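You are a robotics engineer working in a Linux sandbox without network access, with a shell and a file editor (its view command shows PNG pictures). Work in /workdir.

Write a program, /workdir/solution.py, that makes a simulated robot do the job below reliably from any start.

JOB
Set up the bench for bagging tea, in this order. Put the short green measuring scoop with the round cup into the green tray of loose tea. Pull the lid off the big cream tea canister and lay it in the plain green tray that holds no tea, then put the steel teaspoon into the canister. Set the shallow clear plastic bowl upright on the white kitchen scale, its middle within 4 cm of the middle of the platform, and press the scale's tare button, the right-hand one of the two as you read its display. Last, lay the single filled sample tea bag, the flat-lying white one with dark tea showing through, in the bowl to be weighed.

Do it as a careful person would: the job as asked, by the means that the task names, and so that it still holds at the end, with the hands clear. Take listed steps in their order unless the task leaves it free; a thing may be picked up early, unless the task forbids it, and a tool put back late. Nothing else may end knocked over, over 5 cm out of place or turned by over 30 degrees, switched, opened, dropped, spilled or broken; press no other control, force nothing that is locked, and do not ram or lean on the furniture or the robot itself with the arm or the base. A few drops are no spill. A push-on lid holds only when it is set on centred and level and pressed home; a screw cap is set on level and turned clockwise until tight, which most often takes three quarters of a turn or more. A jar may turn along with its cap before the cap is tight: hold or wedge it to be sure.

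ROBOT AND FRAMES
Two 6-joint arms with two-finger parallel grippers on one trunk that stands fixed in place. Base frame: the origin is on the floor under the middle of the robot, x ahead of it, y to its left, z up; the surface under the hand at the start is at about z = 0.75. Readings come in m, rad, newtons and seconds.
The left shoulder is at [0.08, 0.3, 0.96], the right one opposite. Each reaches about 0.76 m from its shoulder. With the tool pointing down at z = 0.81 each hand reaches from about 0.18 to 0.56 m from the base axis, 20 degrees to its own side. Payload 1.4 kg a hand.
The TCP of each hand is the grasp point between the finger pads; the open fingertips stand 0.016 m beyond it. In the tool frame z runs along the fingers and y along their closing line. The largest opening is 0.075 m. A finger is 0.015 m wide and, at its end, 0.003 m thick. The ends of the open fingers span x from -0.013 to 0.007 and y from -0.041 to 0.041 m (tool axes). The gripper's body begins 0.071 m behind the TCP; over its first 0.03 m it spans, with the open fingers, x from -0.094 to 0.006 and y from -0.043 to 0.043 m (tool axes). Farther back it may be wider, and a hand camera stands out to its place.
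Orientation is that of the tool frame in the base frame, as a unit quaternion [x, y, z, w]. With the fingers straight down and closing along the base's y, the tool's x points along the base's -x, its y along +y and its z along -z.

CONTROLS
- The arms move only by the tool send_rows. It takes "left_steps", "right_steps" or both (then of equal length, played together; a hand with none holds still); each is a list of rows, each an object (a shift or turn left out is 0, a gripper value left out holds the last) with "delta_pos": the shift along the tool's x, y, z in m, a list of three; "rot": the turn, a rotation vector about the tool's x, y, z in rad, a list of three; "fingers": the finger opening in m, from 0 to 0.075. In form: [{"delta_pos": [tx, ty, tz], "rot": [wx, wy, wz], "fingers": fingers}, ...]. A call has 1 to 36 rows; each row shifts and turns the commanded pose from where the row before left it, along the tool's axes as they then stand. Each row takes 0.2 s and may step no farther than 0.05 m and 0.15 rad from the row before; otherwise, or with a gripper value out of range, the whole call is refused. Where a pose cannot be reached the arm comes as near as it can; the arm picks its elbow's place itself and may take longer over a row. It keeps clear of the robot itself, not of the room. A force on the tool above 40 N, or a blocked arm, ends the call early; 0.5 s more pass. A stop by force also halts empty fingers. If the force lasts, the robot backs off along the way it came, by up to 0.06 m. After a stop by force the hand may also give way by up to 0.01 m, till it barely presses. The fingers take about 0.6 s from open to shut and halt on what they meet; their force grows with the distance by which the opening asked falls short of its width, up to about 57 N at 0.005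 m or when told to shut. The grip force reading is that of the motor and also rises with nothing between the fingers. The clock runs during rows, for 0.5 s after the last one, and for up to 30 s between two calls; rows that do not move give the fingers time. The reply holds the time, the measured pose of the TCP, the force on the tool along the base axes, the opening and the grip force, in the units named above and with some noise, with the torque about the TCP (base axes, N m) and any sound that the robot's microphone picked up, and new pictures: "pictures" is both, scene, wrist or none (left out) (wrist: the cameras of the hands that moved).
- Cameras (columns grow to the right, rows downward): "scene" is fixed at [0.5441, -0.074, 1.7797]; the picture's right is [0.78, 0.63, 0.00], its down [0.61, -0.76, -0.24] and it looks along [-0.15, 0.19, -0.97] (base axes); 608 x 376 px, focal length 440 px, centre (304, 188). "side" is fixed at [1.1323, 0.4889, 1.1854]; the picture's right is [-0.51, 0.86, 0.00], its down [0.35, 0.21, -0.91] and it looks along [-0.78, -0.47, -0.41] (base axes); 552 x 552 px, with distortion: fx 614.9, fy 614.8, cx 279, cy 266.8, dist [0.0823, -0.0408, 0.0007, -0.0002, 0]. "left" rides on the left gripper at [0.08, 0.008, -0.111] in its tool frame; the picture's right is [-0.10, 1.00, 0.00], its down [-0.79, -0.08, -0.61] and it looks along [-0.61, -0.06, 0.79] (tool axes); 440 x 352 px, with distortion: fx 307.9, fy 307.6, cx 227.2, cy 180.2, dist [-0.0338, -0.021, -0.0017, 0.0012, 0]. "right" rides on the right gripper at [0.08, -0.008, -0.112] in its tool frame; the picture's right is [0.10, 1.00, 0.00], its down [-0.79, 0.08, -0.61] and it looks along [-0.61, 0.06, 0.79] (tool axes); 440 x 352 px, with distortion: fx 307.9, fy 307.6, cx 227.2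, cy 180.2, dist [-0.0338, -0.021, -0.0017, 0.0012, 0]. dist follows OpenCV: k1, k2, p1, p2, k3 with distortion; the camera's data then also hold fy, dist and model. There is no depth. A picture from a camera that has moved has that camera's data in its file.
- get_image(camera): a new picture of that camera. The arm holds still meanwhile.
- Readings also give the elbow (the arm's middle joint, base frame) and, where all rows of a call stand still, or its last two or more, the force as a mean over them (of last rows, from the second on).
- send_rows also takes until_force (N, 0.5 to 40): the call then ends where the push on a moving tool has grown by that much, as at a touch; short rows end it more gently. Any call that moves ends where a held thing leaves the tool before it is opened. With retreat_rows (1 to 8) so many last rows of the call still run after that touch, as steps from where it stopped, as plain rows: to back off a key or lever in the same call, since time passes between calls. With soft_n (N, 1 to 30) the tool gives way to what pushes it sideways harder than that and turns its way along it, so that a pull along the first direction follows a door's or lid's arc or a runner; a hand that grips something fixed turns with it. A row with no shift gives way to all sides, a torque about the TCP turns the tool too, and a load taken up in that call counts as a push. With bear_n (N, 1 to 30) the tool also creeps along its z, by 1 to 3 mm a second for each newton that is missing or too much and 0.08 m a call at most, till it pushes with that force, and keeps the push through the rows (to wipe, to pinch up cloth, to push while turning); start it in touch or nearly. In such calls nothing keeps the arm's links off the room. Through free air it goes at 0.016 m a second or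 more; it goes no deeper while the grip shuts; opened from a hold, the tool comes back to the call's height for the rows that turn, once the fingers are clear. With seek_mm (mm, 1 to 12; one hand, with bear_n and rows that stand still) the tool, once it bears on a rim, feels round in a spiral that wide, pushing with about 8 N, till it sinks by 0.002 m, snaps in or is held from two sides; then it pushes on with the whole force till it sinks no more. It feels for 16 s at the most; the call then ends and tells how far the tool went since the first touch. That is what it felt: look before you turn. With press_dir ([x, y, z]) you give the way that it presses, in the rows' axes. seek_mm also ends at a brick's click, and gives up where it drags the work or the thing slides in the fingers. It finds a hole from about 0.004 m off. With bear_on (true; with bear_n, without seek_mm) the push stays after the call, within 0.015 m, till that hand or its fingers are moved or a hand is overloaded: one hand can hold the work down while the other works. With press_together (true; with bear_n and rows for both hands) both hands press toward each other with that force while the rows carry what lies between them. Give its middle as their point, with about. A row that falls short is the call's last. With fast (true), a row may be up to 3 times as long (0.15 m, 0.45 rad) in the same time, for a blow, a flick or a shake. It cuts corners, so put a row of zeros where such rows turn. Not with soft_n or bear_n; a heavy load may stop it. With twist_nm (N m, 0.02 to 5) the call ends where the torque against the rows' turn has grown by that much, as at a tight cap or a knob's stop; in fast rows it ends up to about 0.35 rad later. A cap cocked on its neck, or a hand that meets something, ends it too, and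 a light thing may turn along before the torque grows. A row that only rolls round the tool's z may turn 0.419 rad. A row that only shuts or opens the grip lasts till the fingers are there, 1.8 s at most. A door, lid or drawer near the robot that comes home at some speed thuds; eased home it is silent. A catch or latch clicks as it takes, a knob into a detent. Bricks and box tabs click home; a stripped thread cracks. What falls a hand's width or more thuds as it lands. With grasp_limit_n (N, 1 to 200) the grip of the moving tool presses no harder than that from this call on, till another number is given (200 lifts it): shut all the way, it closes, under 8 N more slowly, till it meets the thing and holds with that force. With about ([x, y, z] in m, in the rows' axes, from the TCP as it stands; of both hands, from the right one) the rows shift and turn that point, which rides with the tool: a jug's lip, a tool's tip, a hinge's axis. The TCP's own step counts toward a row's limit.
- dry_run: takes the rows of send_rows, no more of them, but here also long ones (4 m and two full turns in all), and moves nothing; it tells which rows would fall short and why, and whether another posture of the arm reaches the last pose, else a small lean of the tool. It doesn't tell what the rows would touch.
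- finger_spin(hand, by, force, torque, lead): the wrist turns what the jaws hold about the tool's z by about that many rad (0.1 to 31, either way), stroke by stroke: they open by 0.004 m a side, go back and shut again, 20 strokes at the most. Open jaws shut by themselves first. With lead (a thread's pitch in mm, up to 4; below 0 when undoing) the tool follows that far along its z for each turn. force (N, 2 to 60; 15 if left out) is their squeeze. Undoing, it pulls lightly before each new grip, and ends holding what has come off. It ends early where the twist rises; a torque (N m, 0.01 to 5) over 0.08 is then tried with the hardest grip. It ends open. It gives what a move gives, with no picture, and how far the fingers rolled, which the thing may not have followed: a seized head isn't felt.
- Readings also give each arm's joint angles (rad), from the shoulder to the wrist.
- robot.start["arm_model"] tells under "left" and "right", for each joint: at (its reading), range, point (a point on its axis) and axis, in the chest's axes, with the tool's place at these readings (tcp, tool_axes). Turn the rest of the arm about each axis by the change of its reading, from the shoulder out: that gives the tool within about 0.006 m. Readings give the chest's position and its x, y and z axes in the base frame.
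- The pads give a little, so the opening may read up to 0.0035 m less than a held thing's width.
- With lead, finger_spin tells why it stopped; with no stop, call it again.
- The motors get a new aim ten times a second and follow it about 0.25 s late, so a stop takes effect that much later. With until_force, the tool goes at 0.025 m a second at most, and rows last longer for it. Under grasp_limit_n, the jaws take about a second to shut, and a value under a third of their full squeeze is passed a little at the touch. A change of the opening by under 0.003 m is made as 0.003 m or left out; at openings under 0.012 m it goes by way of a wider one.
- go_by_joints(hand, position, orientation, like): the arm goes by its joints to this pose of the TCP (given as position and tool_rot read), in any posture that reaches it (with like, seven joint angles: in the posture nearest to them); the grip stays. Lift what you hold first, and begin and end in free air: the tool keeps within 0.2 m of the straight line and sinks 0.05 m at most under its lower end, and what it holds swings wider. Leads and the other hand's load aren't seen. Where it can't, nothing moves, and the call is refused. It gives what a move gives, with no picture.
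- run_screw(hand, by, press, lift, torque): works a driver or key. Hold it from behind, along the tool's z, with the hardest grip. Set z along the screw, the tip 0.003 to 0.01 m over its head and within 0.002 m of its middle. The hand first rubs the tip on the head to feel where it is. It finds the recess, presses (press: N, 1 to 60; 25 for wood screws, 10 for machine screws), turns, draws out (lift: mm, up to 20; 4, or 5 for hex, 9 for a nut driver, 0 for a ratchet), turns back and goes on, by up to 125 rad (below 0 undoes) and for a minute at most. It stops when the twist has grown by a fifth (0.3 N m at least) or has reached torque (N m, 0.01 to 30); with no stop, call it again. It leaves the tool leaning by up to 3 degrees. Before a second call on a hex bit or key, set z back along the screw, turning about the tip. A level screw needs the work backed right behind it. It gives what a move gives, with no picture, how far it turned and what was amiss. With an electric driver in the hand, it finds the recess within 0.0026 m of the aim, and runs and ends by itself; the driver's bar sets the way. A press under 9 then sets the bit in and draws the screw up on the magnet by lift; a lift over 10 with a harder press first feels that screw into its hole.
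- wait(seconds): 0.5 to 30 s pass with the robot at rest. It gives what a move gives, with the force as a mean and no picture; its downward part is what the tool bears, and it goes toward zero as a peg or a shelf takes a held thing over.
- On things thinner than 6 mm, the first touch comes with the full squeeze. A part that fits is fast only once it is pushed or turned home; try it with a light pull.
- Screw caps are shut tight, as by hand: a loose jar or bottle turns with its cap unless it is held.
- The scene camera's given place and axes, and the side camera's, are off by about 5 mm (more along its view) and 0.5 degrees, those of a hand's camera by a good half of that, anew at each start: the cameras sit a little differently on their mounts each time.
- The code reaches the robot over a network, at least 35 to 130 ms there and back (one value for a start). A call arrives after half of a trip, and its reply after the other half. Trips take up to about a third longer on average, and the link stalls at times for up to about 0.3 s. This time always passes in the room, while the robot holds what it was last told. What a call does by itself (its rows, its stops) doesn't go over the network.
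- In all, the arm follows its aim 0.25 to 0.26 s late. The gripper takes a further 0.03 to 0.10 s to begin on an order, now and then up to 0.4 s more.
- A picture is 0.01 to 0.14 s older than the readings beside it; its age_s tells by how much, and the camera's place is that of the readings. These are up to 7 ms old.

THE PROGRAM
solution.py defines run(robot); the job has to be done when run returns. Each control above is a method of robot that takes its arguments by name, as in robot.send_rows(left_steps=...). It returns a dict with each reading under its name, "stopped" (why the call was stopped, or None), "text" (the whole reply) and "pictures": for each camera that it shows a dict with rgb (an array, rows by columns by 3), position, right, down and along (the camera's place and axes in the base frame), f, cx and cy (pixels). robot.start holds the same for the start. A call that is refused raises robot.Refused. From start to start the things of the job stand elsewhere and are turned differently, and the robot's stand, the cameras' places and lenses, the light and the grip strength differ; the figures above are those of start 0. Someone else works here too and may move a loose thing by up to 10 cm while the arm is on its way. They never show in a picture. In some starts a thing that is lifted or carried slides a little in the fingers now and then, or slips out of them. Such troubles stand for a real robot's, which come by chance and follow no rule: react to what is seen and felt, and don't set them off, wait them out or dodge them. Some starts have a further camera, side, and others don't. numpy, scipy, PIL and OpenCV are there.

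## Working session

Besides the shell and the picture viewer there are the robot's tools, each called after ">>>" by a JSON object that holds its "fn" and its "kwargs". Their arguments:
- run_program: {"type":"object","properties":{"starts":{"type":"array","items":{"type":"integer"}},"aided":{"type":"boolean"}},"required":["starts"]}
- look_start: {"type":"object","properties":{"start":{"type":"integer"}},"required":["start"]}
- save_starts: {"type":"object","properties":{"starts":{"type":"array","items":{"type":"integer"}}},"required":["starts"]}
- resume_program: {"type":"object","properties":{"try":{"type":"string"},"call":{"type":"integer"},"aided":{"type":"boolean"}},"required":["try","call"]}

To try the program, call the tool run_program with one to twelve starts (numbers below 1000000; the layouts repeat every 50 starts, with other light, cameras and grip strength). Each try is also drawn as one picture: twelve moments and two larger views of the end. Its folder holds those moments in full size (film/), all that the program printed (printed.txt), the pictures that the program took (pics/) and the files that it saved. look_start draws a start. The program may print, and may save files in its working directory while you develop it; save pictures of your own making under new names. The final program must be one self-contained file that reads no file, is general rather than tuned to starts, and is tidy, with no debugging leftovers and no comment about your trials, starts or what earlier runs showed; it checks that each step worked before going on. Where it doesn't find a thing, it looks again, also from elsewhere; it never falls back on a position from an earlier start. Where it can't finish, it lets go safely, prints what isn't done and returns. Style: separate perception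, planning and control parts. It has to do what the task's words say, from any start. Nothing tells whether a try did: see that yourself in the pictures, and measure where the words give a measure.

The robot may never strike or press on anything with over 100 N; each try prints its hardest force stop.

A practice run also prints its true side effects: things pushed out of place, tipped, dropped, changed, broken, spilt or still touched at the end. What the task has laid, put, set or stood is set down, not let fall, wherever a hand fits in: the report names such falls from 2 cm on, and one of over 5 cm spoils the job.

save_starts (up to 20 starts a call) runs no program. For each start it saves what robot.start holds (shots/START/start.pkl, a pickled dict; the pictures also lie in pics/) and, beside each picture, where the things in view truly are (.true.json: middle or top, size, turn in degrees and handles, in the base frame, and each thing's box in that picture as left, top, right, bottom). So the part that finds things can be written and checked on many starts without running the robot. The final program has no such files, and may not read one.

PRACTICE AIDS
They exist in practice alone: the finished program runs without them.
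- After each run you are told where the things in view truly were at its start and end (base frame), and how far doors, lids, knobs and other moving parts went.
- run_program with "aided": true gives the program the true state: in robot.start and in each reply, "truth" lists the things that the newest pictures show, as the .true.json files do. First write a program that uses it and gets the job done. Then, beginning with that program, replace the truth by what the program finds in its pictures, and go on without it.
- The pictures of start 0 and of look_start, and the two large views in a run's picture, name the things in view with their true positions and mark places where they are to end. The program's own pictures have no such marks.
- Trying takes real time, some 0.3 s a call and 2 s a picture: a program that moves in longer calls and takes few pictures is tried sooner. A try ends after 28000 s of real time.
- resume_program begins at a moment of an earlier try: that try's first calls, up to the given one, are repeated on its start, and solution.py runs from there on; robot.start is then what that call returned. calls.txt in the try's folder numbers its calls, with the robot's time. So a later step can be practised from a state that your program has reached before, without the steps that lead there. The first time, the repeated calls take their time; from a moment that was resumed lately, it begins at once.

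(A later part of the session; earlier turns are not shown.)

```bash
cd /workdir && cat src/50_job.py dev/truth.py dev/harness.py
```

```text
# =====================================================================================
# The job
# =====================================================================================

class Job:
    """The steps. Each one raises Interrupted unless it ends with its result seen or heard."""

    ATTEMPTS = 6

    def __init__(self, robot):
        self.arms = [Arm(robot, 'left'), Arm(robot, 'right')]
        self.bench = Bench(robot, self.arms)
        self.bare = np.ones(len(TEA_SPOTS))
        self.moved = set()    # the things that have been in a hand

    # ----- Moving a thing -----

    def piece(self, kind):
        """What the fingers take: the thing, or the lid of a shut canister."""
        thing = self.bench.things[kind]
        return Thing('lid', thing.place + LID_SEAT * UP) if kind == 'canister' else thing

    def plan(self, arm, kind, rests):
        return plan_hold(arm.kinematics, self.piece(kind), rests(), self.bench.obstacles(kind))

    def choose_arm(self, kind, rests):
        values = [self.plan(arm, kind, rests)[0] for arm in self.arms]
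        if max(values) == -np.inf:
            return self.bench.nearest_arm(self.bench.things[kind].place)
        return self.arms[np.argmax(values)]

    def holds(self, arm, handling):
        arm.send([arm.STILL])
        return handling.widths[0] < arm.opening < handling.widths[1]

    def take(self, arm, kind, rests):
        """Measures a thing from afar and again from just above, and grips it."""
        bench, handling = self.bench, HANDLING[self.piece(kind).kind]
        hold = self.plan(arm, kind, rests)[1]
        for _ in range(3):
            bench.inspect(arm, kind, hold and hold.pose(self.piece(kind))[1])
            value, hold = self.plan(arm, kind, rests)
            if not hold:
                raise Interrupted(f'the {arm.side} hand finds no way to take the {kind}')
            place, axes = hold.pose(self.piece(kind))
            note('hold', kind, arm, value, place, axes)
            arm.travel(place + handling.hover * UP, axes, bench.obstacles(), place[2], handling.opening)
            arm.reach(place + handling.hover * UP, axes, 0.003, 2)
            if bench.confirm(arm, bench.things[kind]):
                break
        else:
            raise Interrupted(f'the {kind} was lost from sight')
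        place, axes = hold.pose(self.piece(kind))
        arm.lower(place, axes, *((0.012, 0.011) if handling.flat else ()))
        note('at', kind, arm, value, place, axes)
        arm.grip(handling.shut, handling.squeeze)
        note('shut', kind, arm, value, place, axes)
        if not self.holds(arm, handling):
            raise Interrupted(f'the fingers missed the {kind}')
        arm.load = hold.in_hand(handling.body)
        self.moved.add(self.piece(kind).kind)
        bench.change('canister', 'open canister') if kind == 'canister' else bench.forget(kind)
        return hold

    def carry(self, arm, handling, hold, target, rests):
        """Takes what the hand holds to above the target. Gives the pose in which to let go."""
        value, place, axes = plan_release(arm.kinematics, handling, hold, rests(), self.bench.obstacles())
        note('release', target, arm, value, place, axes)
        if value == -np.inf:
            raise Interrupted(f'the {arm.side} hand finds no way into the {target}')
        arm.travel(place + handling.entry * UP, axes, self.bench.obstacles(), place[2])
        note('over', target, arm, value, place, axes)
        return place, axes

    def put(self, arm, handling, hold, target, rests):
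        """Lifts what the hand holds, carries it to the target, follows that if it was moved, and sets it down."""
        bench = self.bench
        arm.rise(0.03)
        note('lifted', target, arm, 0, arm.place, arm.axes)
        place, axes = self.carry(arm, handling, hold, target, rests)
        if bench.looks_moved(target, bench.scene_view()):
            bench.locate(target)
            place, axes = self.carry(arm, handling, hold, target, rests)
        if not self.holds(arm, handling):
            raise Interrupted('the hand has lost what it held')
        arm.lower(place, axes, handling.sink)
        if handling.snug:
            arm.shift(limited((axes @ hold.thing_axes)[:, 2] * [1, 1, 0], handling.snug), 0.006)
        note('down', target, arm, 0, place, axes)
        self.let_go(arm, handling.opening)
        note('left', target, arm, 0, place, axes)

    def let_go(self, arm, opening):
        arm.load = None
        arm.grip(opening)
        arm.rise(0.06)

    def transfer(self, kind, target, rests, arm):
        """Moves a thing to the target; if that can't be done, back to where it was taken from."""
        handling = HANDLING[self.piece(kind).kind]
        hold = self.take(arm, kind, rests)
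        origin = arm.place, arm.axes
        for _ in range(3):
            try:
                return self.put(arm, handling, hold, target, rests)
            except Interrupted:
                if arm.load is None or not self.holds(arm, handling):
                    raise
        arm.travel(origin[0] + handling.entry * UP, origin[1], self.bench.obstacles(), origin[0][2])
        arm.lower(*origin, handling.sink)
        self.let_go(arm, handling.opening)
        raise Interrupted(f'the {kind} could not be put into its place')

    def recover(self):
        """Frees the fingers and takes the hands up and away."""
        for arm in self.arms:
            arm.shun()
            if arm.opening < 0.024 or arm.load is not None:
                self.let_go(arm, min(arm.opening + 0.025, OPEN))
        self.bench.park(*self.arms)

    # ----- The steps -----

    def inspect(self, kind, arm=None):
        return self.bench.inspect(arm or self.bench.nearest_arm(self.bench.things[kind].place), kind)

    def put_scoop(self):
        bench = self.bench

        def rests():
            return scoop_rests(bench.things['tea tray'], self.bare)

        def is_done():
            tray = self.inspect('tea tray')
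            self.bare = bare_tea(bench.view, tray, TEA_SPOTS)
            return 'scoop' in self.moved and scoop_in_tea(bench.view, tray)

        bench.locate('tea tray', 'plain tray')
        if is_done():
            return
        if 'scoop' not in bench.things:
            bench.locate('scoop')
        self.transfer('scoop', 'tea tray', rests, self.choose_arm('scoop', rests))
        if not is_done():
            raise Interrupted('the scoop is not in the tea')

    def lay_lid(self):
        bench = self.bench

        def rests():
            return lid_rests(bench.things['plain tray'])

        def is_done():
            tray = self.inspect('plain tray')
            return lid_in_tray(bench.view, tray)

        bench.locate('plain tray')
        if 'lid' in self.moved and is_done():
            return
        kind = 'lid' if 'open canister' in bench.things else 'canister'
        if kind not in bench.things:
            bench.locate(kind)
        self.transfer(kind, 'plain tray', rests, self.choose_arm(kind, rests))
        if not is_done():
            raise Interrupted('the lid is not in the plain tray')

    def put_spoon(self):
        bench = self.bench

        def rests():
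            return spoon_rests(bench.things['open canister'])

        bench.locate('open canister', 'spoon')
        arm = self.choose_arm('spoon', rests)
        self.inspect('open canister', arm)
        self.transfer('spoon', 'open canister', rests, arm)
        self.inspect('open canister', arm)

    def bowl_is_on_scale(self):
        bowl, scale = self.inspect('bowl'), self.bench.things['scale front']
        judged('bowl', level_distance(bowl.place, scale.place), scale.local(bowl.place))
        return level_distance(bowl.place, scale.place) < 0.032

    def set_bowl(self):
        bench = self.bench
        scale = 'scale front' if 'scale front' in bench.things else 'scale'

        def rests():
            return bowl_rests(bench.things[scale], bench.obstacles(scale, 'bowl'))

        bench.locate(scale, 'bowl')
        arm = self.choose_arm('bowl', rests)
        self.inspect(scale, arm)
        bench.change(scale, 'scale front')
        scale = 'scale front'
        self.transfer('bowl', scale, rests, arm)
        bench.things['bowl'] = Thing('bowl', rests().spots[0], level=TABLE_Z + PLATFORM_HEIGHT)
        if not self.bowl_is_on_scale():
            raise Interrupted('the bowl is not on the middle of the scale')

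    def tare(self):
        bench = self.bench
        bench.locate('scale front')

        def plan(arm):
            return plan_press(arm.kinematics, bench.things['scale front'], bench.obstacles('scale front'))

        arm = max(self.arms, key=lambda candidate: plan(candidate)[0])
        scale = bench.inspect(arm, 'scale front', plan(arm)[1].pose(bench.things['scale front'])[1])
        value, hold = plan(arm)
        if value == -np.inf:
            raise Interrupted('the hand finds no way to the tare button')
        place, axes = hold.pose(scale)
        note('hold', 'tare', arm, value, place, axes)
        back = -axes[:, 2]
        arm.travel(place + 0.045 * back + 0.02 * UP, axes, bench.obstacles(), place[2], 0.0)
        for height in (0.045 * back + 0.02 * UP, 0.03 * UP):
            arm.reach(place + height, axes)
            scale = bench.confirm(arm, scale)
            if not scale:
                raise Interrupted('the buttons were lost from sight')
            place = hold.pose(scale)[0]
        arm.sounds.clear()
        arm.lower(place, axes, 0.0)
        note('touch', 'tare', arm, value, place, axes)
        while not any('click' in sound for sound in arm.sounds) and arm.place[2] - arm.aim_place[2] < 0.028 and arm.place[2] > place[2] - 0.015:
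            arm.shift(-0.004 * UP)
            note('press', 'tare', arm, value, place, axes)
        arm.shift(-0.006 * UP)
        note('pressed', 'tare', arm, value, place, axes)
        arm.follow([place + 0.015 * UP, place + 0.06 * back + 0.02 * UP], [arm.aim_axes] * 2, 0.012)
        if not any('click' in sound for sound in arm.sounds):
            raise Interrupted('the tare button did not click')

    def lay_bag(self):
        bench = self.bench

        def rests():
            return bag_rests(bench.things['bowl'])

        def is_done():
            bowl = self.inspect('bowl')
            return 'bag' in self.moved and bag_in_bowl(bench.view, bowl)

        bench.locate('bowl')
        if is_done():
            return
        if 'bag' not in bench.things:
            bench.locate('bag')
        self.transfer('bag', 'bowl', rests, self.choose_arm('bag', rests))
        if not is_done():
            raise Interrupted('the bag is not in the bowl')

    def attempt(self, step):
        """Tries a step until it has worked, and tells whether it has."""
        for attempt in range(self.ATTEMPTS):
            try:
                if attempt:
                    self.recover()
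                step()
                return True
            except Interrupted as trouble:
                print(f'Trouble: {trouble}.')
        return False

    def do(self):
        steps = [('put the scoop into the tea', self.put_scoop), ('lay the lid in the plain tray', self.lay_lid),
                 ('put the teaspoon into the canister', self.put_spoon), ('set the bowl on the scale', self.set_bowl),
                 ('press the tare button', self.tare), ('lay the sample bag in the bowl', self.lay_bag)]
        self.attempt(lambda: self.bench.survey('tea tray', 'plain tray', 'scoop', 'canister', 'spoon', 'bowl', 'scale', 'basket', 'bag'))
        while steps and self.attempt(steps[0][1]):
            steps.pop(0)
        self.attempt(self.recover)
        print('Not done: ' + '; '.join(name for name, _ in steps) + '.' if steps else 'The bench is set up.')


def run(robot):
    Job(robot).do()
def true_things(T):
    """the truth list as Things"""
    if isinstance(T,list): T={t['name']:t for t in T}
    out={}
    def foot(n,z=None):
        t=T[n]; c=np.array(t.get('centre',t.get('top')),float); c[2]=t['foot_top_z'][0] if z is None else z; return c
    Y=lambda n,o=0: wrap(np.radians(T[n]['yaw']+o))
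    if 'tea tray' in T:
        out['tea tray']=Thing('tea tray',foot('tea tray'),Y('tea tray',90))
    if 'spare tray' in T: out['plain tray']=Thing('plain tray',foot('spare tray',0.75),Y('spare tray',90))
    if 'measuring scoop' in T:
        y=Y('measuring scoop'); out['scoop']=Thing('scoop',foot('measuring scoop')-0.0118*direction(y),y)
    if 'stock canister' in T: out['canister']=Thing('canister',foot('stock canister'))
    if 'lid' in T: out['lid']=Thing('lid',foot('lid'))
    if 'teaspoon' in T: out['spoon']=Thing('spoon',foot('teaspoon'),Y('teaspoon'))
    if 'weighing bowl' in T: out['bowl']=Thing('bowl',foot('weighing bowl'))
    if 'scale platform' in T:
        p=foot('scale platform',0.75); y=np.radians(-15)
        if 'tare button' in T: y=bearing(p-T['tare button']['centre'])-np.arctan2(0.0105,0.09)
        out['scale']=Thing('scale',p,y)
    if "foot_top_z" in T.get("sample tea bag",{}): out['bag']=Thing('bag',foot('sample tea bag',0.75),Y('sample tea bag',90))
    if 'pink basket' in T: out['basket']=Thing('basket',foot('pink basket'),Y('pink basket',90))
    elif 'tea tray' in T: out['basket']=Thing('basket',foot('tea tray')+[-0.055,-0.332,0],np.radians(-1))
    return out

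# ---------------- development harness ----------------
import builtins, pickle, traceback, time
np.set_printoptions(precision=1,suppress=True,linewidth=220)
_out=open('out.txt','w'); LOG=[]; TRUTH={}; STATE={'n':0,'clock':0}
def dprint(*a): builtins.print(f"[{STATE['n']}|{STATE['clock']:.0f}s]",*a,file=_out,flush=True)
def print(*a): builtins.print(*a); dprint('PRINT',*a)
def mm(v): return np.round(np.asarray(v)*1000).astype(int)
WATCH=('measuring scoop','tea tray','stock canister','spare tray','teaspoon','weighing bowl','scale platform','sample tea bag','lid','pink basket'); LASTPOS={}
class Spy:
    def __init__(s,r): s.r=r; s.start=r.start; s.Refused=r.Refused; s.seen(r.start)
    def seen(s,rep):
        for t in rep.get('truth') or []:
            n=t['name']; c=np.array(t.get('centre',t.get('top'))); TRUTH[n]=t; FIRST.setdefault(n,c)
            if n in WATCH:
                if n in LASTPOS and np.linalg.norm(c-LASTPOS[n])>0.006 and n!=TNAME.get(STATE.get('held')):
                    dprint('MOVED',n,mm(LASTPOS[n]),'->',mm(c),'tilt',t.get('tilt'),'hands',*(mm(rep[k+'_position']) for k in('left','right') if k+'_position' in rep)); LASTPOS[n]=c
                elif n not in LASTPOS or n==TNAME.get(STATE.get('held')): LASTPOS[n]=c
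        STATE['clock']=rep.get('clock',STATE['clock'])
        txt=rep.get('text','')
        for l in txt.split('\n'):
            if 'sound' in l.lower() or 'heard' in l.lower(): dprint('SOUND',l)
        if 'click' in txt: STATE['click']=1
        for l in txt.split('\n'):
            if 'out of reach' in l: dprint('SHORT',l)
        if rep.get('stopped'): dprint('STOPPED',rep['stopped'])
        STATE['last']=rep
        return rep
    def __getattr__(s,n):
        def call(**k):
            STATE['n']+=1
            return s.seen(getattr(s.r,n)(**k))
        return call
TNAME={'scoop':'measuring scoop','canister':'lid','lid':'lid','spoon':'teaspoon','bowl':'weighing bowl','bag':'sample tea bag','tare':'tare button'}
def tstr(kind):
    if TNAME.get(kind) not in [t['name'] for t in STATE['last'].get('truth') or []]: return ''
    t=TRUTH.get(TNAME.get(kind))
    return '' if not t else f"T{mm(t.get('centre',t.get('top')))} yaw{t.get('yaw',0):.0f} tilt{t.get('tilt',0)} z{mm(t['foot_top_z']) if 'foot_top_z' in t else ''}"
def desc(k,p,A):
    q=k.inverse(p,A)[0]; return 'pit%.0f lat%.0f roll%.0f rm%.2f'%(np.degrees(np.pi-q[1:4].sum()),np.degrees(q[4]-np.pi/2),np.degrees(q[5]),k.room(p,A))
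def snap(a,tag,cam=None):
    cam=cam or a.side; r=a.robot.get_image(camera=cam)
    LOG.append(dict(tag=tag,cam=cam,side=a.side,pic=r['pictures'][cam],p=a.place.copy(),R=a.read_axes.copy(),opening=a.opening,truth=r.get('truth'),eps=a.kinematics.wrist_error.copy(),mount=a.camera.mount.copy(),load=a.load))
SNAP=('over',)
def judged(what,score,where): dprint('   JUDGE',what,'%.3f'%score,mm(where) if np.ndim(where) else where)
STEPS=[]
def routed(route,gap):
    if gap<0.012: dprint('   ROUTE gap %.0f'%(1000*gap),mm(route[0][0]),mm(route[0][20]),mm(route[0][-1]))
_likeness=likeness
def likeness(a,b,t):
    r=_likeness(a,b,t)
    if r<0.85: dprint('   like#%d'%(len(LOG)-1),t.kind,'%.2f'%r)
    return r
def verdict(spy):
    spy.get_image(camera='scene'); T=TRUTH; W=true_things(T); C=lambda n: np.array(T[n].get('centre',T[n].get('top'))); bad=[]
    def inside(n,tray,z): l=W[tray].local(C(n)); return abs(l[0])<0.13 and abs(l[1])<0.06 and l[2]<z
    if not inside('measuring scoop','tea tray',0.06): bad.append('scoop')
    if not inside('lid','plain tray',0.075): bad.append('lid')
    if not(level_distance(C('teaspoon'),C('stock canister'))<0.05 and T['teaspoon']['foot_top_z'][0]<0.82 and C('teaspoon')[2]>0.78): bad.append('spoon')
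    d=level_distance(C('weighing bowl'),C('scale platform'))
    if not(d<0.04 and T['weighing bowl'].get('tilt',0)<6 and C('weighing bowl')[2]>0.79): bad.append('bowl')
    if not STATE.get('click'): bad.append('tare')
    if not(level_distance(C('sample tea bag'),C('weighing bowl'))<0.045 and C('sample tea bag')[2]>0.78): bad.append('bag')
    shifts={n:int(1000*level_distance(C(n),FIRST[n])) for n in('tea tray','spare tray','stock canister','scale platform','pink basket') if n in FIRST}
    dprint('VERDICT','FAILED %s'%bad if bad else 'ok','bowl %.0f'%(1000*d),'scoop tilt',T['measuring scoop'].get('tilt'),'bag %.0f'%(1000*level_distance(C('sample tea bag'),C('weighing bowl'))),'shifts',{k:v for k,v in shifts.items() if v>3})
FIRST={}
def stepped(arm,place,press): STEPS.append('%d/%d/%.0f'%(1000*(arm.place[2]-place[2]),1000*press,arm.force[2]))
def note(tag,kind,arm,value,place,axes):
    if tag in('lifted','release','over','down','left'): kind=STATE.get('held') or kind
    if STEPS and tag in('at','down','touch'): dprint('    steps z/press/f',' '.join(STEPS)); STEPS.clear()
    if tag in('hold','release'): dprint(tag,kind,arm.side,'%.2f'%value,mm(place),desc(arm.kinematics,place,axes)); return
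    if tag=='at': STATE['held']=kind
    if tag=='left': STATE['held']=None
    if tag in SNAP: snap(arm,f'{kind} {tag}')
    dprint(' ',tag,kind,'err',mm(arm.place-place),'deg',np.degrees(rotation_vector(arm.axes@axes.T)),'lead',mm(arm.aim_place-arm.place),'f',arm.force,'open %.1f'%(arm.opening*1000),arm.reply[arm.side+'_gripper_force'],tstr(kind))
_look=Arm.look
def look(a):
    eps=a.kinematics.wrist_error.copy(); cov=a.camera.wrist_covariance.copy(); v=_look(a)
    LOG.append(dict(tag='look',cam=a.side,side=a.side,pic=a.reply['pictures'][a.side],p=a.place.copy(),R=a.read_axes.copy(),opening=a.opening,truth=a.reply.get('truth'),eps=eps,cov=cov,mount=a.camera.mount.copy(),load=a.load))
    STATE['arm']=a
    return v
Arm.look=look
_scene=Bench.scene_view
def scene_view(b):
    v=_scene(b); r=STATE['last']; LOG.append(dict(tag='scene',cam='scene',pic=r['pictures']['scene'],truth=r.get('truth'),clear=np.packbits(v.clear>0.5))); STATE['arm']=None
    return v
Bench.scene_view=scene_view
def report(g,guess,span,trusted,sure,t0,how):
    try: W=true_things(TRUTH)
    except Exception: W={}
    L=LOOKS[guess.kind]
    t=W.get({'open canister':'canister','scale front':'scale'}.get(guess.kind,guess.kind)); a=STATE.get('arm')
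    LOG[-1].setdefault('sights',[]).append((guess.kind,guess.place,guess.yaw,span,trusted,g.thing.place.copy(),g.thing.yaw,g.twist,g.quality))
    LOG[-1]['tag']=f'{how} {guess.kind} {g.quality:.2f}' if a else 'scene'
    dprint(f"   {how}#{len(LOG)-1} {a.side[0] if a else 'S'} {guess.kind} q{g.quality:.2f}{'' if g.quality>=sure else ' FAIL'}",mm(g.thing.place),'yaw%.0f'%np.degrees(g.thing.yaw),
           *(('err',mm(g.thing.place-t.place),'%.0f'%np.degrees(wrap(2*(g.thing.yaw-t.yaw))/2) if L.period else '') if t else ()),*(('tw',np.degrees(g.twist)) if a else ()))
_measure=measure; SEEN=[]
def measure(*a,**k):
    r=_measure(*a,**k); SEEN.append(r[0]); return r
_sight=sight
def sight(view,guess,span,trusted=False):
    SEEN.clear(); r=_sight(view,guess,span,trusted)
    report(max(SEEN,key=lambda s:s.quality),guess,span,trusted,LOOKS[guess.kind].sure,0,'see'); return r
_confirm=confirm
def confirm(view,thing):
    SEEN.clear(); r=_confirm(view,thing)
    report(SEEN[-1],thing,0.016,True,0 if r else 9,0,'conf'); return r
_run=run
def run(robot):
    try:
        spy=Spy(robot); _run(spy)
        if TRUTH: verdict(spy)
    except Exception: dprint(traceback.format_exc()); raise
    finally: pickle.dump(LOG,open('log.pkl','wb'))
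```

```bash
cd /workdir && ls runs | tail -15 && for s in 1 11 13 14; do echo "=== $s"; grep -n -E "spoon|PRINT|STOPPED|SOUND" runs/014_start$s/out.txt | cut -c1-210; done
```

```text
010_start8
010_start9
011_start3
012_start0
013_start3
014_start1
014_start10
014_start11
014_start12
014_start13
014_start14
014_start19
014_start3
014_start5
014_start6
=== 1
5:[5|6s]    see#0 S spoon q0.99 [441 -75 750] yaw74 err [14 -8  0] 0
30:[66|77s] SOUND heard: pop
32:[67|78s] SOUND heard: snap
33:[68|79s] SOUND heard: pop
44:[98|114s]    see#16 l spoon q1.09 [430 -66 750] yaw73 err [3 1 0] -1 tw [-0.1 -0.1  0.1]
45:[98|114s] hold spoon left -0.56 [416 -98 765] pit19 lat1 roll-56 rm0.49
46:[101|118s]    conf#17 l spoon q0.93 [432 -66 748] yaw72 err [ 5  1 -2] -2 tw [-0.  -0.   0.2]
48:[110|125s]   at spoon err [0 0 7] deg [0.3 0.2 0.1] lead [  1   3 -10] f [-4.4  5.2  3.6] open 26.3 0.4 T[427 -67 757] yaw74 tilt0 z[750 764]
49:[111|126s]   shut spoon err [ 2 -2  7] deg [-0.2 -0.1  0.1] lead [ -1   5 -11] f [-2.   1.9  2.6] open 0.0 36.6 T[437 -69 757] yaw73 tilt18 z[746 769]
50:[112|127s] PRINT Trouble: the fingers missed the spoon.
51:[118|137s]    like#18 spoon -0.26
52:[118|137s]    see#18 S spoon q0.96 [453 -79 750] yaw74 err [14 -9  4] -1
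54:[122|148s]    see#20 l spoon q1.03 [441 -70 750] yaw74 err [2 0 4] -1 tw [-0.  -0.   0.1]
55:[122|148s] hold spoon left -1.12 [ 425 -110  765] pit22 lat-4 roll-57 rm0.45
56:[126|153s]    conf#21 l spoon q0.78 [445 -67 749] yaw73 err [6 3 3] -2 tw [-0.   0.   0.2]
58:[136|161s]   at spoon err [0 0 7] deg [ 0.4  0.3 -0. ] lead [ -2   1 -11] f [-2.1  2.8  2.6] open 26.0 0.0 T[439 -70 757] yaw75 tilt18 z[746 769]
59:[137|162s]   shut spoon err [ 1 -1  7] deg [-0.2 -0.2  0.1] lead [ -3   3 -12] f [-0.8  1.8  2.2] open 0.0 38.3 T[440 -70 757] yaw79 tilt13 z[747 768]
60:[138|163s] PRINT Trouble: the fingers missed the spoon.
61:[145|174s]    like#22 spoon 0.21
62:[145|174s]    see#22 S spoon q0.96 [457 -80 750] yaw78 err [14 -9  4] -1
64:[149|186s]    see#24 r spoon q1.07 [441 -64 750] yaw77 err [-2  7  4] -2 tw [-0.5 -0.2 -1.1]
65:[149|186s] hold spoon right -0.98 [ 429 -117  764] pit21 lat-29 roll-52 rm0.95
66:[152|190s]    conf#25 r spoon q0.79 [445 -57 753] yaw77 err [ 2 14  7] -2 tw [-0.5  0.4 -1. ]
68:[161|198s]   at spoon err [ 0  0 10] deg [ 0.8 -0.6  0.3] lead [-4  1 -7] f [ 3.4 -1.2  4.7] open 26.0 0.3 T[443 -71 757] yaw79 tilt18 z[746 769]
69:[162|199s]   shut spoon err [-2  1  9] deg [ 1.1 -0.4  0. ] lead [-2  0 -7] f [ 1.6 -1.5  3.6] open 6.8 50.3 T[445 -71 757] yaw80 tilt18 z[746 769]
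70:[165|202s]   lifted spoon err [0 0 0] deg [0. 0. 0.] lead [3 2 9] f [ 0.9  0.1 -3.4] open 6.8 49.8 T[444 -70 786] yaw80 tilt18 z[774 797]
71:[165|202s] release spoon right -0.63 [418 242 890] pit42 lat-47 roll107 rm0.12
72:[168|208s]   over spoon err [  2  -1 108] deg [-0.4 -0.6 -1. ] lead [-2  1  2] f [-10.8  -9.1  -2.2] open 6.8 50.1 T[440 266 939] yaw35 tilt103 z[ 870 1007]
74:[183|220s]   down spoon err [1 2 6] deg [ 1.7 -1.4 -0.4] lead [-1  2 -2] f [ 1.2  0.8 -0.2] open 6.8 49.9 T[441 272 837] yaw38 tilt105 z[769 904]
75:[186|224s]   left spoon err [ 5  4 71] deg [ 2.7 -2.2 -0.6] lead [-3  1 14] f [ 4.1  4.5 -0.5] open 25.7 0.0 T[440 261 822] yaw43 tilt123 z[760 884]
76:[187|224s] MOVED teaspoon [440 261 822] -> [447 255 816] tilt 131 hands [ 221  500 1000] [383 220 967]
101:[260|300s] SOUND heard: click
120:[311|357s] PRINT The bench is set up.
=== 11
5:[5|6s]    see#0 S spoon q0.88 [ 337 -104  750] yaw63 err [ 8 10  0] 1
31:[65|77s] SOUND heard: pop
42:[94|111s]    see#16 l spoon q1.05 [ 331 -118  752] yaw63 err [ 2 -4  2] 1 tw [ 0.2 -0.1  0.1]
43:[94|111s] hold spoon left -0.35 [ 314 -147  768] pit12 lat-3 roll-54 rm0.46
44:[97|115s]    conf#17 l spoon q0.88 [ 326 -124  749] yaw63 err [ -3 -10  -1] 1 tw [ 0.  -0.  -0.1]
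46:[107|123s]   at spoon err [0 0 6] deg [0.1 0.1 0.1] lead [  1   1 -11] f [-3.   4.8  2.7] open 26.4 0.4 T[ 329 -114  757] yaw62 tilt0 z[750 764]
47:[108|124s]   shut spoon err [0 0 6] deg [0.2 0.2 0.1] lead [  1   1 -11] f [-3.2  6.3  2.7] open 6.8 52.5 T[ 328 -114  757] yaw63 tilt0 z[750 764]
48:[110|126s] STOPPED stopped in row 3 (left hand): the held thing left the tool; the commanded pose is now the measured one
49:[111|127s] PRINT Trouble: the left arm was stopped: stopped in row 3 (left hand): the held thing left the tool; the commanded pose is now the measured one.
50:[117|138s]    see#18 S spoon q0.90 [ 339 -104  750] yaw72 err [8 9 4] -1
52:[121|148s]    see#20 r spoon q1.09 [ 331 -114  749] yaw71 err [ 0 -1  3] -2 tw [0.3 0.3 1.4]
53:[121|148s] hold spoon right -0.54 [ 314 -165  763] pit23 lat-27 roll-47 rm0.44
54:[123|152s]    conf#21 r spoon q0.83 [ 332 -109  750] yaw71 err [1 4 4] -2 tw [ 0.1 -0.1  0.1]
56:[131|159s]   at spoon err [ 0 -1  5] deg [ 0.4 -0.1 -0.4] lead [-1  1 -1] f [-0.4 -4.2  6.3] open 26.0 0.1 T[ 331 -113  757] yaw73 tilt18 z[746 769]
57:[132|160s]   shut spoon err [ 2 -1  6] deg [ 0.5 -0.8 -0.5] lead [-3  1 -1] f [-0.2 -2.3  5.1] open 7.7 52.6 T[ 334 -113  757] yaw74 tilt20 z[745 769]
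58:[135|163s]   lifted spoon err [0 0 0] deg [0. 0. 0.] lead [7 3 8] f [-1.3  0.3 -3. ] open 1.5 52.4 T[ 333 -115  781] yaw75 tilt91 z[763 799]
59:[135|163s] release spoon right -0.23 [304 203 884] pit25 lat-39 roll92 rm0.42
60:[138|169s]   over spoon err [  0  -4 106] deg [-0.4 -0.9 -0.2] lead [0 4 4] f [-5.5 -6.4 -2.2] open 1.5 52.1 T[324 210 934] yaw23 tilt120 z[868 999]
61:[141|170s] PRINT Trouble: the hand has lost what it held.
62:[146|179s]    see#24 S spoon q0.51 FAIL [ 430 -210  750] yaw-176 err [ 114 -428   -4] 27
63:[148|183s]    see#25 r spoon q0.39 FAIL [ 421 -231  750] yaw-174 err [ 105 -449   -4] 29 tw [-0.  0. -0.]
64:[150|186s]    see#26 r spoon q0.28 FAIL [467  14 750] yaw-177 err [ 151 -204   -4] 26 tw [ 0.  -0.1 -0.1]
65:[154|192s]    see#27 l spoon q0.27 FAIL [471 157 750] yaw6 err [154 -61  -3] 29 tw [0.  0.1 0. ]
66:[156|195s]    see#28 l spoon q0.38 FAIL [277 334 750] yaw99 err [-40 116  -3] -58 tw [ 0.  0. -0.]
67:[160|202s]    see#29 r spoon q0.39 FAIL [ 743 -119  751] yaw-149 err [ 426 -337   -2] 54 tw [-0.   0.2  0. ]
68:[162|204s]    see#30 r spoon q0.20 FAIL [590  23 750] yaw177 err [ 273 -195   -3] 20 tw [ 0.  -0.1 -0.1]
69:[166|211s]    see#31 l spoon q0.10 FAIL [436 120 750] yaw57 err [119 -98  -2] 81 tw [ 0. -0.  0.]
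70:[168|214s]    see#32 l spoon q0.22 FAIL [497 327 750] yaw176 err [180 109  -2] 20 tw [ 0.  -0.1  0. ]
71:[168|214s] PRINT Trouble: the spoon was not found.
72:[171|217s]    see#33 S spoon q0.50 FAIL [ 430 -210  750] yaw-176 err [ 113 -428   -2] 28
73:[173|221s]    see#34 r spoon q0.44 FAIL [ 271 -355  750] yaw92 err [ -46 -573   -2] -64 tw [0. 0. 0.]
74:[175|224s]    see#35 r spoon q0.27 FAIL [465  13 750] yaw-177 err [ 148 -205   -2] 27 tw [ 0.  -0.1 -0.1]
75:[179|230s]    see#36 l spoon q0.36 FAIL [570 160 750] yaw179 err [252 -58  -2] 23 tw [-0.  -0.1 -0. ]
76:[181|233s]    see#37 l spoon q0.18 FAIL [277 212 750] yaw98 err [-41  -6  -2] -58 tw [-0.1 -0.  -0. ]
77:[185|240s]    see#38 r spoon q0.16 FAIL [ 608 -218  750] yaw12 err [ 290 -436   -2] 36 tw [-0.   0.1  0. ]
78:[187|243s]    see#39 r spoon q0.26 FAIL [585  21 749] yaw177 err [ 267 -197   -3] 21 tw [ 0.  -0.2 -0.1]
79:[191|249s]    see#40 l spoon q0.13 FAIL [435 122 750] yaw58 err [117 -96  -1] 83 tw [ 0. -0.  0.]
80:[193|252s]    see#41 l spoon q0.02 FAIL [448 134 750] yaw-26 err [130 -84  -1] -1 tw [ 0.  0. -0.]
81:[193|252s] PRINT Trouble: the spoon was not found.
82:[196|256s]    see#42 S spoon q0.50 FAIL [ 429 -210  750] yaw-176 err [ 111 -429   -1] 29
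83:[198|260s]    see#43 r spoon q0.43 FAIL [ 420 -230  750] yaw-174 err [ 102 -449   -1] 31 tw [ 0.  0. -0.]
84:[200|263s]    see#44 r spoon q0.27 FAIL [468  14 749] yaw-177 err [ 150 -205   -2] 28 tw [ 0.  -0.1 -0.1]
85:[204|269s]    see#45 l spoon q0.27 FAIL [471 158 750] yaw6 err [153 -60  -1] 31 tw [0.  0.1 0. ]
86:[206|272s]    see#46 l spoon q0.27 FAIL [278 218 750] yaw98 err [-40   0  -1] -56 tw [-0. -0. -0.]
87:[210|279s]    see#47 r spoon q0.31 FAIL [ 616 -211  750] yaw18 err [ 298 -429   -1] 44 tw [-0.  -0.  -0.1]
88:[212|281s]    see#48 r spoon q0.21 FAIL [592  22 750] yaw177 err [ 274 -196   -1] 23 tw [ 0.  -0.2 -0.1]
89:[216|288s]    see#49 l spoon q0.13 FAIL [433 120 750] yaw57 err [115 -98  -1] 83 tw [ 0. -0.  0.]
90:[218|291s]    see#50 l spoon q0.28 FAIL [447 176 750] yaw-56 err [129 -42   0] -30 tw [ 0.1  0.  -0.1]
91:[218|291s] PRINT Trouble: the spoon was not found.
92:[221|295s]    see#51 S spoon q0.50 FAIL [ 430 -210  750] yaw-176 err [ 112 -428    0] 30
93:[223|299s]    see#52 r spoon q0.42 FAIL [ 422 -230  750] yaw-174 err [ 104 -448    0] 32 tw [ 0.  0. -0.]
94:[225|302s]    see#53 r spoon q0.30 FAIL [466  14 750] yaw-176 err [ 148 -204    0] 30 tw [ 0.  -0.1 -0.1]
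95:[229|307s]    see#54 l spoon q0.28 FAIL [470 157 750] yaw6 err [152 -61   0] 32 tw [-0.   0.1  0. ]
96:[231|310s]    see#55 l spoon q0.37 FAIL [279 202 750] yaw100 err [-40 -17   0] -54 tw [ 0.  0. -0.]
97:[235|317s]    see#56 r spoon q0.17 FAIL [ 606 -219  750] yaw12 err [ 287 -438    0] 38 tw [ 0.  -0.1 -0. ]
98:[237|320s]    see#57 r spoon q0.27 FAIL [599  15 750] yaw-176 err [ 280 -204    0] 30 tw [ 0.  -0.1 -0.1]
99:[241|327s]    see#58 l spoon q0.12 FAIL [435 124 750] yaw56 err [116 -95   0] 82 tw [ 0. -0.  0.]
100:[243|330s]    see#59 l spoon q0.44 FAIL [468 124 750] yaw-88 err [149 -95   0] -62 tw [ 0.  -0.   0.1]
101:[243|330s] PRINT Trouble: the spoon was not found.
102:[245|334s] PRINT Not done: put the teaspoon into the canister; set the bowl on the scale; press the tare button; lay the sample bag in the bowl.
=== 13
5:[6|7s]    see#0 S spoon q0.96 [ 454 -118  750] yaw94 err [0 3 0] -0
30:[66|77s] SOUND heard: pop
45:[100|117s]    see#16 r spoon q1.06 [ 454 -125  750] yaw94 err [ 0 -4  0] 0 tw [0.1 0.2 0.3]
46:[100|117s] hold spoon right -0.52 [ 455 -161  766] pit7 lat7 roll102 rm0.25
47:[105|122s]    conf#17 r spoon q0.91 [ 453 -123  748] yaw94 err [-1 -2 -2] 0 tw [-0.1 -0.1 -0.1]
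49:[116|131s]   at spoon err [-1  0  2] deg [ 0.2 -0.3  0.1] lead [-1  0 -6] f [0.2 0.3 3.5] open 26.3 0.0 T[ 454 -121  757] yaw94 tilt0 z[750 764]
50:[117|132s]   shut spoon err [5 2 6] deg [ 0.7 -1.4 -0. ] lead [ -7  -2 -11] f [-0.6 -0.1  2.6] open 1.4 50.9 T[ 455 -119  765] yaw104 tilt81 z[740 790]
51:[118|133s] PRINT Trouble: the fingers missed the spoon.
52:[124|141s]    like#18 spoon 0.15
53:[124|141s]    see#18 S spoon q0.96 [ 442 -118  750] yaw112 err [0 5 3] 1
55:[128|151s]    see#20 r spoon q1.10 [ 442 -126  751] yaw113 err [ 0 -3  4] 2 tw [-0.  -0.  -0.2]
56:[128|151s] hold spoon right -0.73 [ 454 -154  766] pit-1 lat25 roll92 rm0.42
57:[131|155s]    conf#21 r spoon q0.86 [ 444 -133  748] yaw114 err [  2 -10   1] 3 tw [-0.2 -0.4 -0.4]
59:[144|165s]   at spoon err [-1  0  5] deg [ 0.2 -0.9  0.2] lead [-2 -1 -9] f [-1.3 -0.4  4.2] open 26.3 0.1 T[ 442 -123  757] yaw111 tilt13 z[747 768]
60:[145|166s]   shut spoon err [-4 -2  4] deg [-0.  -0.3  0.2] lead [ 2  1 -8] f [-1.2 -0.1  3.7] open 1.4 50.9 T[ 440 -124  762] yaw103 tilt88 z[739 785]
61:[146|167s] PRINT Trouble: the fingers missed the spoon.
62:[152|175s]    like#22 spoon 0.09
63:[152|175s]    see#22 S spoon q0.96 [ 450 -118  750] yaw96 err [0 4 3] 1
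65:[156|186s]    see#24 r spoon q1.15 [ 454 -128  749] yaw96 err [ 4 -6  2] 1 tw [0.1 0.1 0.1]
66:[156|186s] hold spoon right -1.66 [ 454 -169  764] pit20 lat-17 roll-79 rm0.69
67:[160|191s]    conf#25 r spoon q0.83 [ 452 -128  749] yaw96 err [ 2 -6  2] 1 tw [-0.   0.   0.1]
69:[169|198s]   at spoon err [-1  0  3] deg [ 0.1 -0.2  0.3] lead [-1  1 -7] f [1.4 0.4 4.2] open 26.3 0.0 T[ 450 -122  757] yaw95 tilt13 z[747 768]
70:[170|199s]   shut spoon err [-2  0  1] deg [0.  0.2 0.3] lead [ 1  1 -5] f [-2.1 -0.7  2.3] open 7.3 51.3 T[ 449 -124  757] yaw94 tilt13 z[747 768]
71:[173|202s]   lifted spoon err [0 0 0] deg [0. 0. 0.] lead [5 2 7] f [-0.5 -0.2 -2.9] open 7.3 51.1 T[ 448 -124  786] yaw95 tilt12 z[775 796]
72:[173|202s] release spoon right -1.14 [418 194 860] pit51 lat73 roll-115 rm0.12
73:[176|208s]   over spoon err [ -1   1 110] deg [0.3 0.6 0.5] lead [ 1 -1  0] f [ -1.7 -10.7   0.8] open 7.3 50.8 T[431 213 928] yaw62 tilt95 z[861 996]
75:[184|215s]   down spoon err [ 1  0 21] deg [ 1.6 -1.3 -0.5] lead [  3  -2 -11] f [ 0.9 10.1 -0.7] open 7.3 51.0 T[436 211 840] yaw59 tilt96 z[773 908]
76:[187|219s]   left spoon err [-1  0 78] deg [ 1.1 -1.3 -0.1] lead [ 4  1 12] f [ 1.6  1.  -4.1] open 26.3 0.1 T[427 218 817] yaw54 tilt114 z[754 881]
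100:[260|300s] SOUND heard: click
119:[305|352s] PRINT The bench is set up.
=== 14
5:[5|6s]    see#0 S spoon q0.97 [ 374 -118  750] yaw82 err [2 6 0] 1
37:[67|79s] SOUND heard: pop
49:[98|116s]    see#18 l spoon q1.06 [ 365 -141  753] yaw82 err [ -7 -17   3] 1 tw [ 0.3 -0.1  0.2]
50:[98|116s] hold spoon left -0.61 [ 356 -174  768] pit17 lat7 roll-37 rm0.40
51:[100|119s]    conf#19 l spoon q0.94 [ 359 -151  752] yaw83 err [-13 -27   2] 2 tw [ 0.1 -0.  -0.2]
53:[108|126s]   at spoon err [ 1  1 14] deg [-0.3 -0.9  0.3] lead [ -2   3 -11] f [-0.9  1.4  2.7] open 26.0 0.1 T[ 372 -124  757] yaw81 tilt0 z[750 764]
54:[109|127s]   shut spoon err [ 2 -1 14] deg [-0.8 -1.3  0.3] lead [ -2   5 -11] f [ 1.4 -2.2  1.6] open 0.0 37.9 T[ 381 -125  757] yaw85 tilt18 z[746 769]
55:[110|128s] PRINT Trouble: the fingers missed the spoon.
56:[117|139s]    like#20 spoon -0.01
57:[117|139s]    see#20 S spoon q0.90 [ 384 -118  750] yaw85 err [1 7 4] -1
59:[121|148s]    see#22 r spoon q0.80 [ 381 -131  749] yaw82 err [-2 -6  3] -4 tw [-0.7 -0.2 -0.9]
60:[121|148s] hold spoon right -0.74 [ 374 -181  764] pit9 lat-18 roll-62 rm0.89
61:[124|157s]    conf#23 r spoon q0.90 [ 386 -124  748] yaw82 err [3 1 2] -4 tw [ 0.1 -0.  -0. ]
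63:[136|167s]   at spoon err [0 1 4] deg [ 0.6 -0.4 -0.2] lead [-1 -2 -6] f [-1.8 -0.9  4.9] open 26.3 0.9 T[ 383 -125  757] yaw86 tilt18 z[746 769]
64:[137|168s]   shut spoon err [-1  0  4] deg [ 0.3 -0.2 -0.2] lead [ 0 -2 -6] f [-1.2 -0.6  3. ] open 7.6 50.2 T[ 384 -125  757] yaw87 tilt18 z[745 769]
65:[140|171s]   lifted spoon err [0 0 0] deg [0. 0. 0.] lead [4 0 5] f [ 2.3 -1.3 -4.4] open 7.6 50.3 T[ 384 -125  787] yaw87 tilt19 z[775 798]
66:[140|171s] release spoon right -0.52 [368 213 881] pit30 lat-45 roll105 rm0.22
67:[143|177s]   over spoon err [  3  -1 111] deg [-0.2 -0.6 -0.5] lead [-3  1 -1] f [ 0.4 -0.6 -0.5] open 7.6 50.2 T[391 218 932] yaw-7 tilt81 z[ 864 1000]
69:[153|186s]   down spoon err [0 1 6] deg [0.6 0.1 0.4] lead [ -3  -2 -10] f [2.1 2.  1.6] open 7.6 50.3 T[387 219 828] yaw-5 tilt82 z[759 896]
70:[156|190s]   left spoon err [ 0  0 65] deg [ 1.2 -0.1  0.1] lead [-1  2 12] f [ 1.6  0.4 -3.2] open 25.8 0.1 T[386 220 824] yaw-7 tilt78 z[757 892]
93:[223|263s] SOUND heard: click
112:[270|315s] PRINT The bench is set up.
```

```bash
cd /workdir && cat tools/lib.py tools/ls.py tools/brief.sh tools/t_spoonplan.py tools/t_plan.py; cat shots/0/*scene*.true.json 2>/dev/null | head -80; ls shots/0 shots/0/* | head -30
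```

```text
import pickle, json, sys, os, glob, time, numpy as np, cv2
sys.path.insert(0,'/workdir/tools')
from sheet import sheet
np.set_printoptions(precision=3,suppress=True,linewidth=200)
for _f in sorted(glob.glob('/workdir/src/*.py')): exec(compile(open(_f).read(),_f,'exec'))
def routed(*a): pass
def judged(*a): pass
def load(s):
    d=pickle.load(open(f'/workdir/shots/{s}/start.pkl','rb'))
    T={}
    for c in ('scene','side','left','right'):
        for t in json.load(open(f'/workdir/shots/{s}/pics/000_{c}.true.json'))['things']: T.setdefault(t['name'],t)
    return d,T
exec(open('/workdir/dev/truth.py').read())
def draw(view,things,s=1.5):
    im=view.rgb[:,:,::-1].copy(); im[view.clear<0.5]=im[view.clear<0.5]//2+np.array([60,0,0],np.uint8)
    im=cv2.resize(im,None,fx=s,fy=s,interpolation=cv2.INTER_CUBIC)
    for t in things:
        for o in LOOKS[t.kind].outlines:
            uv=view.project(t.point(o.points))
            if o.solid: uv=cv2.convexHull(uv.astype(np.float32))[:,0]
            for u in uv:
                if abs(u).max()<3000: cv2.circle(im,tuple(np.round((u+.5)*s-.5).astype(int)),1,(255,255,0),-1)
    return im
_D0=None
def runlog(name):
    run=(glob.glob(f'/workdir/runs/{name}')+sorted(glob.glob(f'/workdir/runs/{name}*')))[0]; return pickle.load(open(run+'/log.pkl','rb'))
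def kin(side):
    global _D0
    if _D0 is None: _D0=load(0)[0]
    return Kinematics(_D0['arm_model'][side],np.array(_D0['chest position']))
def replay(l):
    """the View of a log entry"""
    if l['cam']=='scene':
        v=View(l['pic'])
        if 'clear' in l: v.clear=np.unpackbits(l['clear'])[:v.clear.size].reshape(v.clear.shape).astype(np.float32)
        return v
    k=kin(l['side']); k.wrist_error=l['eps'].copy(); c=HandCamera(k); c.mount=l['mount'].copy(); c.mount_covariance=np.eye(3)*0.0002**2
    c.wrist_covariance=l.get('cov',np.eye(3)*np.radians(0.3)**2)
    v=c.view(l['pic'],l['p'],l['R'],l['opening'])
    if l.get('load') is not None: v.hide(l['p']+l['load']@k.as_true(l['p'],l['R']).T,0.006)
    return v
def truth_at(L,i):
    T={}
    for l in L[:i+1]:
        for t in l.get('truth') or []: T[t['name']]=t
    return T
"""ls.py RUN cols scale idx,idx,a-b | tag..."""
from lib import *
run=glob.glob(f'/workdir/runs/{sys.argv[1]}*')[0]
L=pickle.load(open(run+'/log.pkl','rb')); cols=int(sys.argv[2]); sc=float(sys.argv[3]); idx=[]
for w in sys.argv[4].split(','):
    if w[0].isdigit():
        a=w.split('-'); idx+=range(int(a[0]),min(int(a[-1])+1,len(L)))
    else: idx+=[i for i,l in enumerate(L) if w in l['tag']]
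cv2.imwrite('/workdir/view/a.png',sheet([L[i]['pic']['rgb'][:,:,::-1].copy() for i in idx],cols,[f"{i} {L[i]['tag']}" for i in idx],sc))
#!/bin/sh
# brief.sh RUNPREFIX [pattern]
for f in /workdir/runs/$1*/out.txt; do echo "== $(basename $(dirname $f))"; grep -E "${2:-MOVED|STOPPED|SHORT|ROUTE|Trouble|Not done|VERDICT|Traceback|Error|FAIL|thud}" $f | grep -v "MOVED sample tea bag.*tilt" | cut -c1-${3:-170}; done
from t_plan import *
rng=np.random.default_rng(0); V=[]
for s in list(range(40))*2:
    W,K=world(s); W['canister']=Thing('open canister',W['canister'].place)
    for n in('lid','scoop'): del W[n]
    sp=W.pop('spoon'); obs=list(W.values()); edge=W['tea tray'].place[0]-0.305
    for _ in range(200):
        a=rng.uniform(0,6.28); t=sp.shifted(rng.uniform(0.04,0.1)*direction(a)); P=t.point(HANDLING['spoon'].body)
        if t.place[0]>edge+0.02 and min(thing_distance(o,P+[0,0,0.03*(o.kind=='bowl')]).min() for o in obs)>0.012 and level_distance(t.place,W['bowl'].place)>0.08: break
    else: continue
    r=spoon_rests(W['canister']); v=[plan_hold(k,t,r,obs)[0] for k in K.values()]; V.append(max(v))
    if max(v)<-0.8: print(s,t.place,'yaw%.0f'%np.degrees(t.yaw),np.round(v,2))
print(len(V),np.percentile(np.maximum(V,-9),[5,10,25,50,90]))
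from lib import *
def desc(k,p,A):
    q=k.inverse(p,A)[0]; return 'pit%3.0f lat%3.0f roll%4.0f rm%.2f'%(np.degrees(np.pi-q[1:4].sum()),np.degrees(q[4]-np.pi/2),np.degrees(q[5]),k.room(p,A))
def world(s):
    d,T=load(s); W=true_things(T); W['clutter']=Thing('clutter',W['plain tray'].point([0.03,0.0765+0.025+0.15,0]),W['plain tray'].yaw)
    return W,{a:Kinematics(d['arm_model'][a],np.array(d['chest position'])) for a in('left','right')}
def one(s,which):
    W,K=world(s)
    for kind in('scoop','lid','spoon','bowl','tare','bag'):
        if kind=='lid': W['canister']=Thing('open canister',W['canister'].place); W['lid'].place[2]=0.836
        if kind=='tare': W['bowl']=Thing('bowl',bowl_rests(W['scale'],[W['basket'],W['tea tray']]).spots[0])
        obs=[t for n,t in W.items() if n!=kind and (n!='lid' or kind!='scoop') and not(kind=='tare' and n=='scale')]; t0=time.time()
        if kind in which:
          if kind=='tare':
            v,a,h=max(((lambda r:(r[0],a,r[1]))(plan_press(k,W['scale'],obs)) for a,k in K.items()),key=lambda r:r[0]); p,A=h.pose(W['scale'])
            print(s,kind,a[0],'%.2f'%v,desc(K[a],p,A),'cl%.0f'%(1000*clearance(K[a],p,A,0,obs)))
          else:
            rests={'scoop':lambda:scoop_rests(W['tea tray'],np.array([1,1,1,.5,.5,.5])),'lid':lambda:lid_rests(W['plain tray']),'spoon':lambda:spoon_rests(W['canister']),'bowl':lambda:bowl_rests(W['scale'],[W['basket'],W['tea tray']]),'bag':lambda:bag_rests(W['bowl'])}[kind]()
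            v,a,h=max(((lambda r:(r[0],a,r[1]))(plan_hold(k,W[kind],rests,obs)) for a,k in K.items()),key=lambda r:r[0])
            if h is None: print(s,kind,'NONE',W[kind]); continue
            H=HANDLING[kind]; p,A=h.pose(W[kind]); v2,p2,A2=plan_release(K[a],H,h,rests,obs)
            print(s,kind,a[0],'%.2f'%v,'y%4.0f'%np.degrees(W[kind].yaw),desc(K[a],p,A),'cl%.0f'%(1000*clearance(K[a],p,A,H.opening,obs)),'|',desc(K[a],p2,A2),'cl%.0f'%(1000*clearance(K[a],p2,A2,H.opening,obs)),'tilt%.0f'%np.degrees(np.arccos(min(1,(A2@h.thing_axes)[2,2]))),'%.1fs'%(time.time()-t0))
        if kind in('scoop','lid','spoon'): del W[kind]
if __name__=='__main__':
    for s in eval(sys.argv[1]): one(s,sys.argv[2].split(','))
shots/0/start.pkl

shots/0:
pics
start.pkl

shots/0/pics:
000_left.json
000_left.png
000_left.true.json
000_right.json
000_right.png
000_right.true.json
000_scene.json
000_scene.png
000_scene.true.json
000_side.json
000_side.png
000_side.true.json
```

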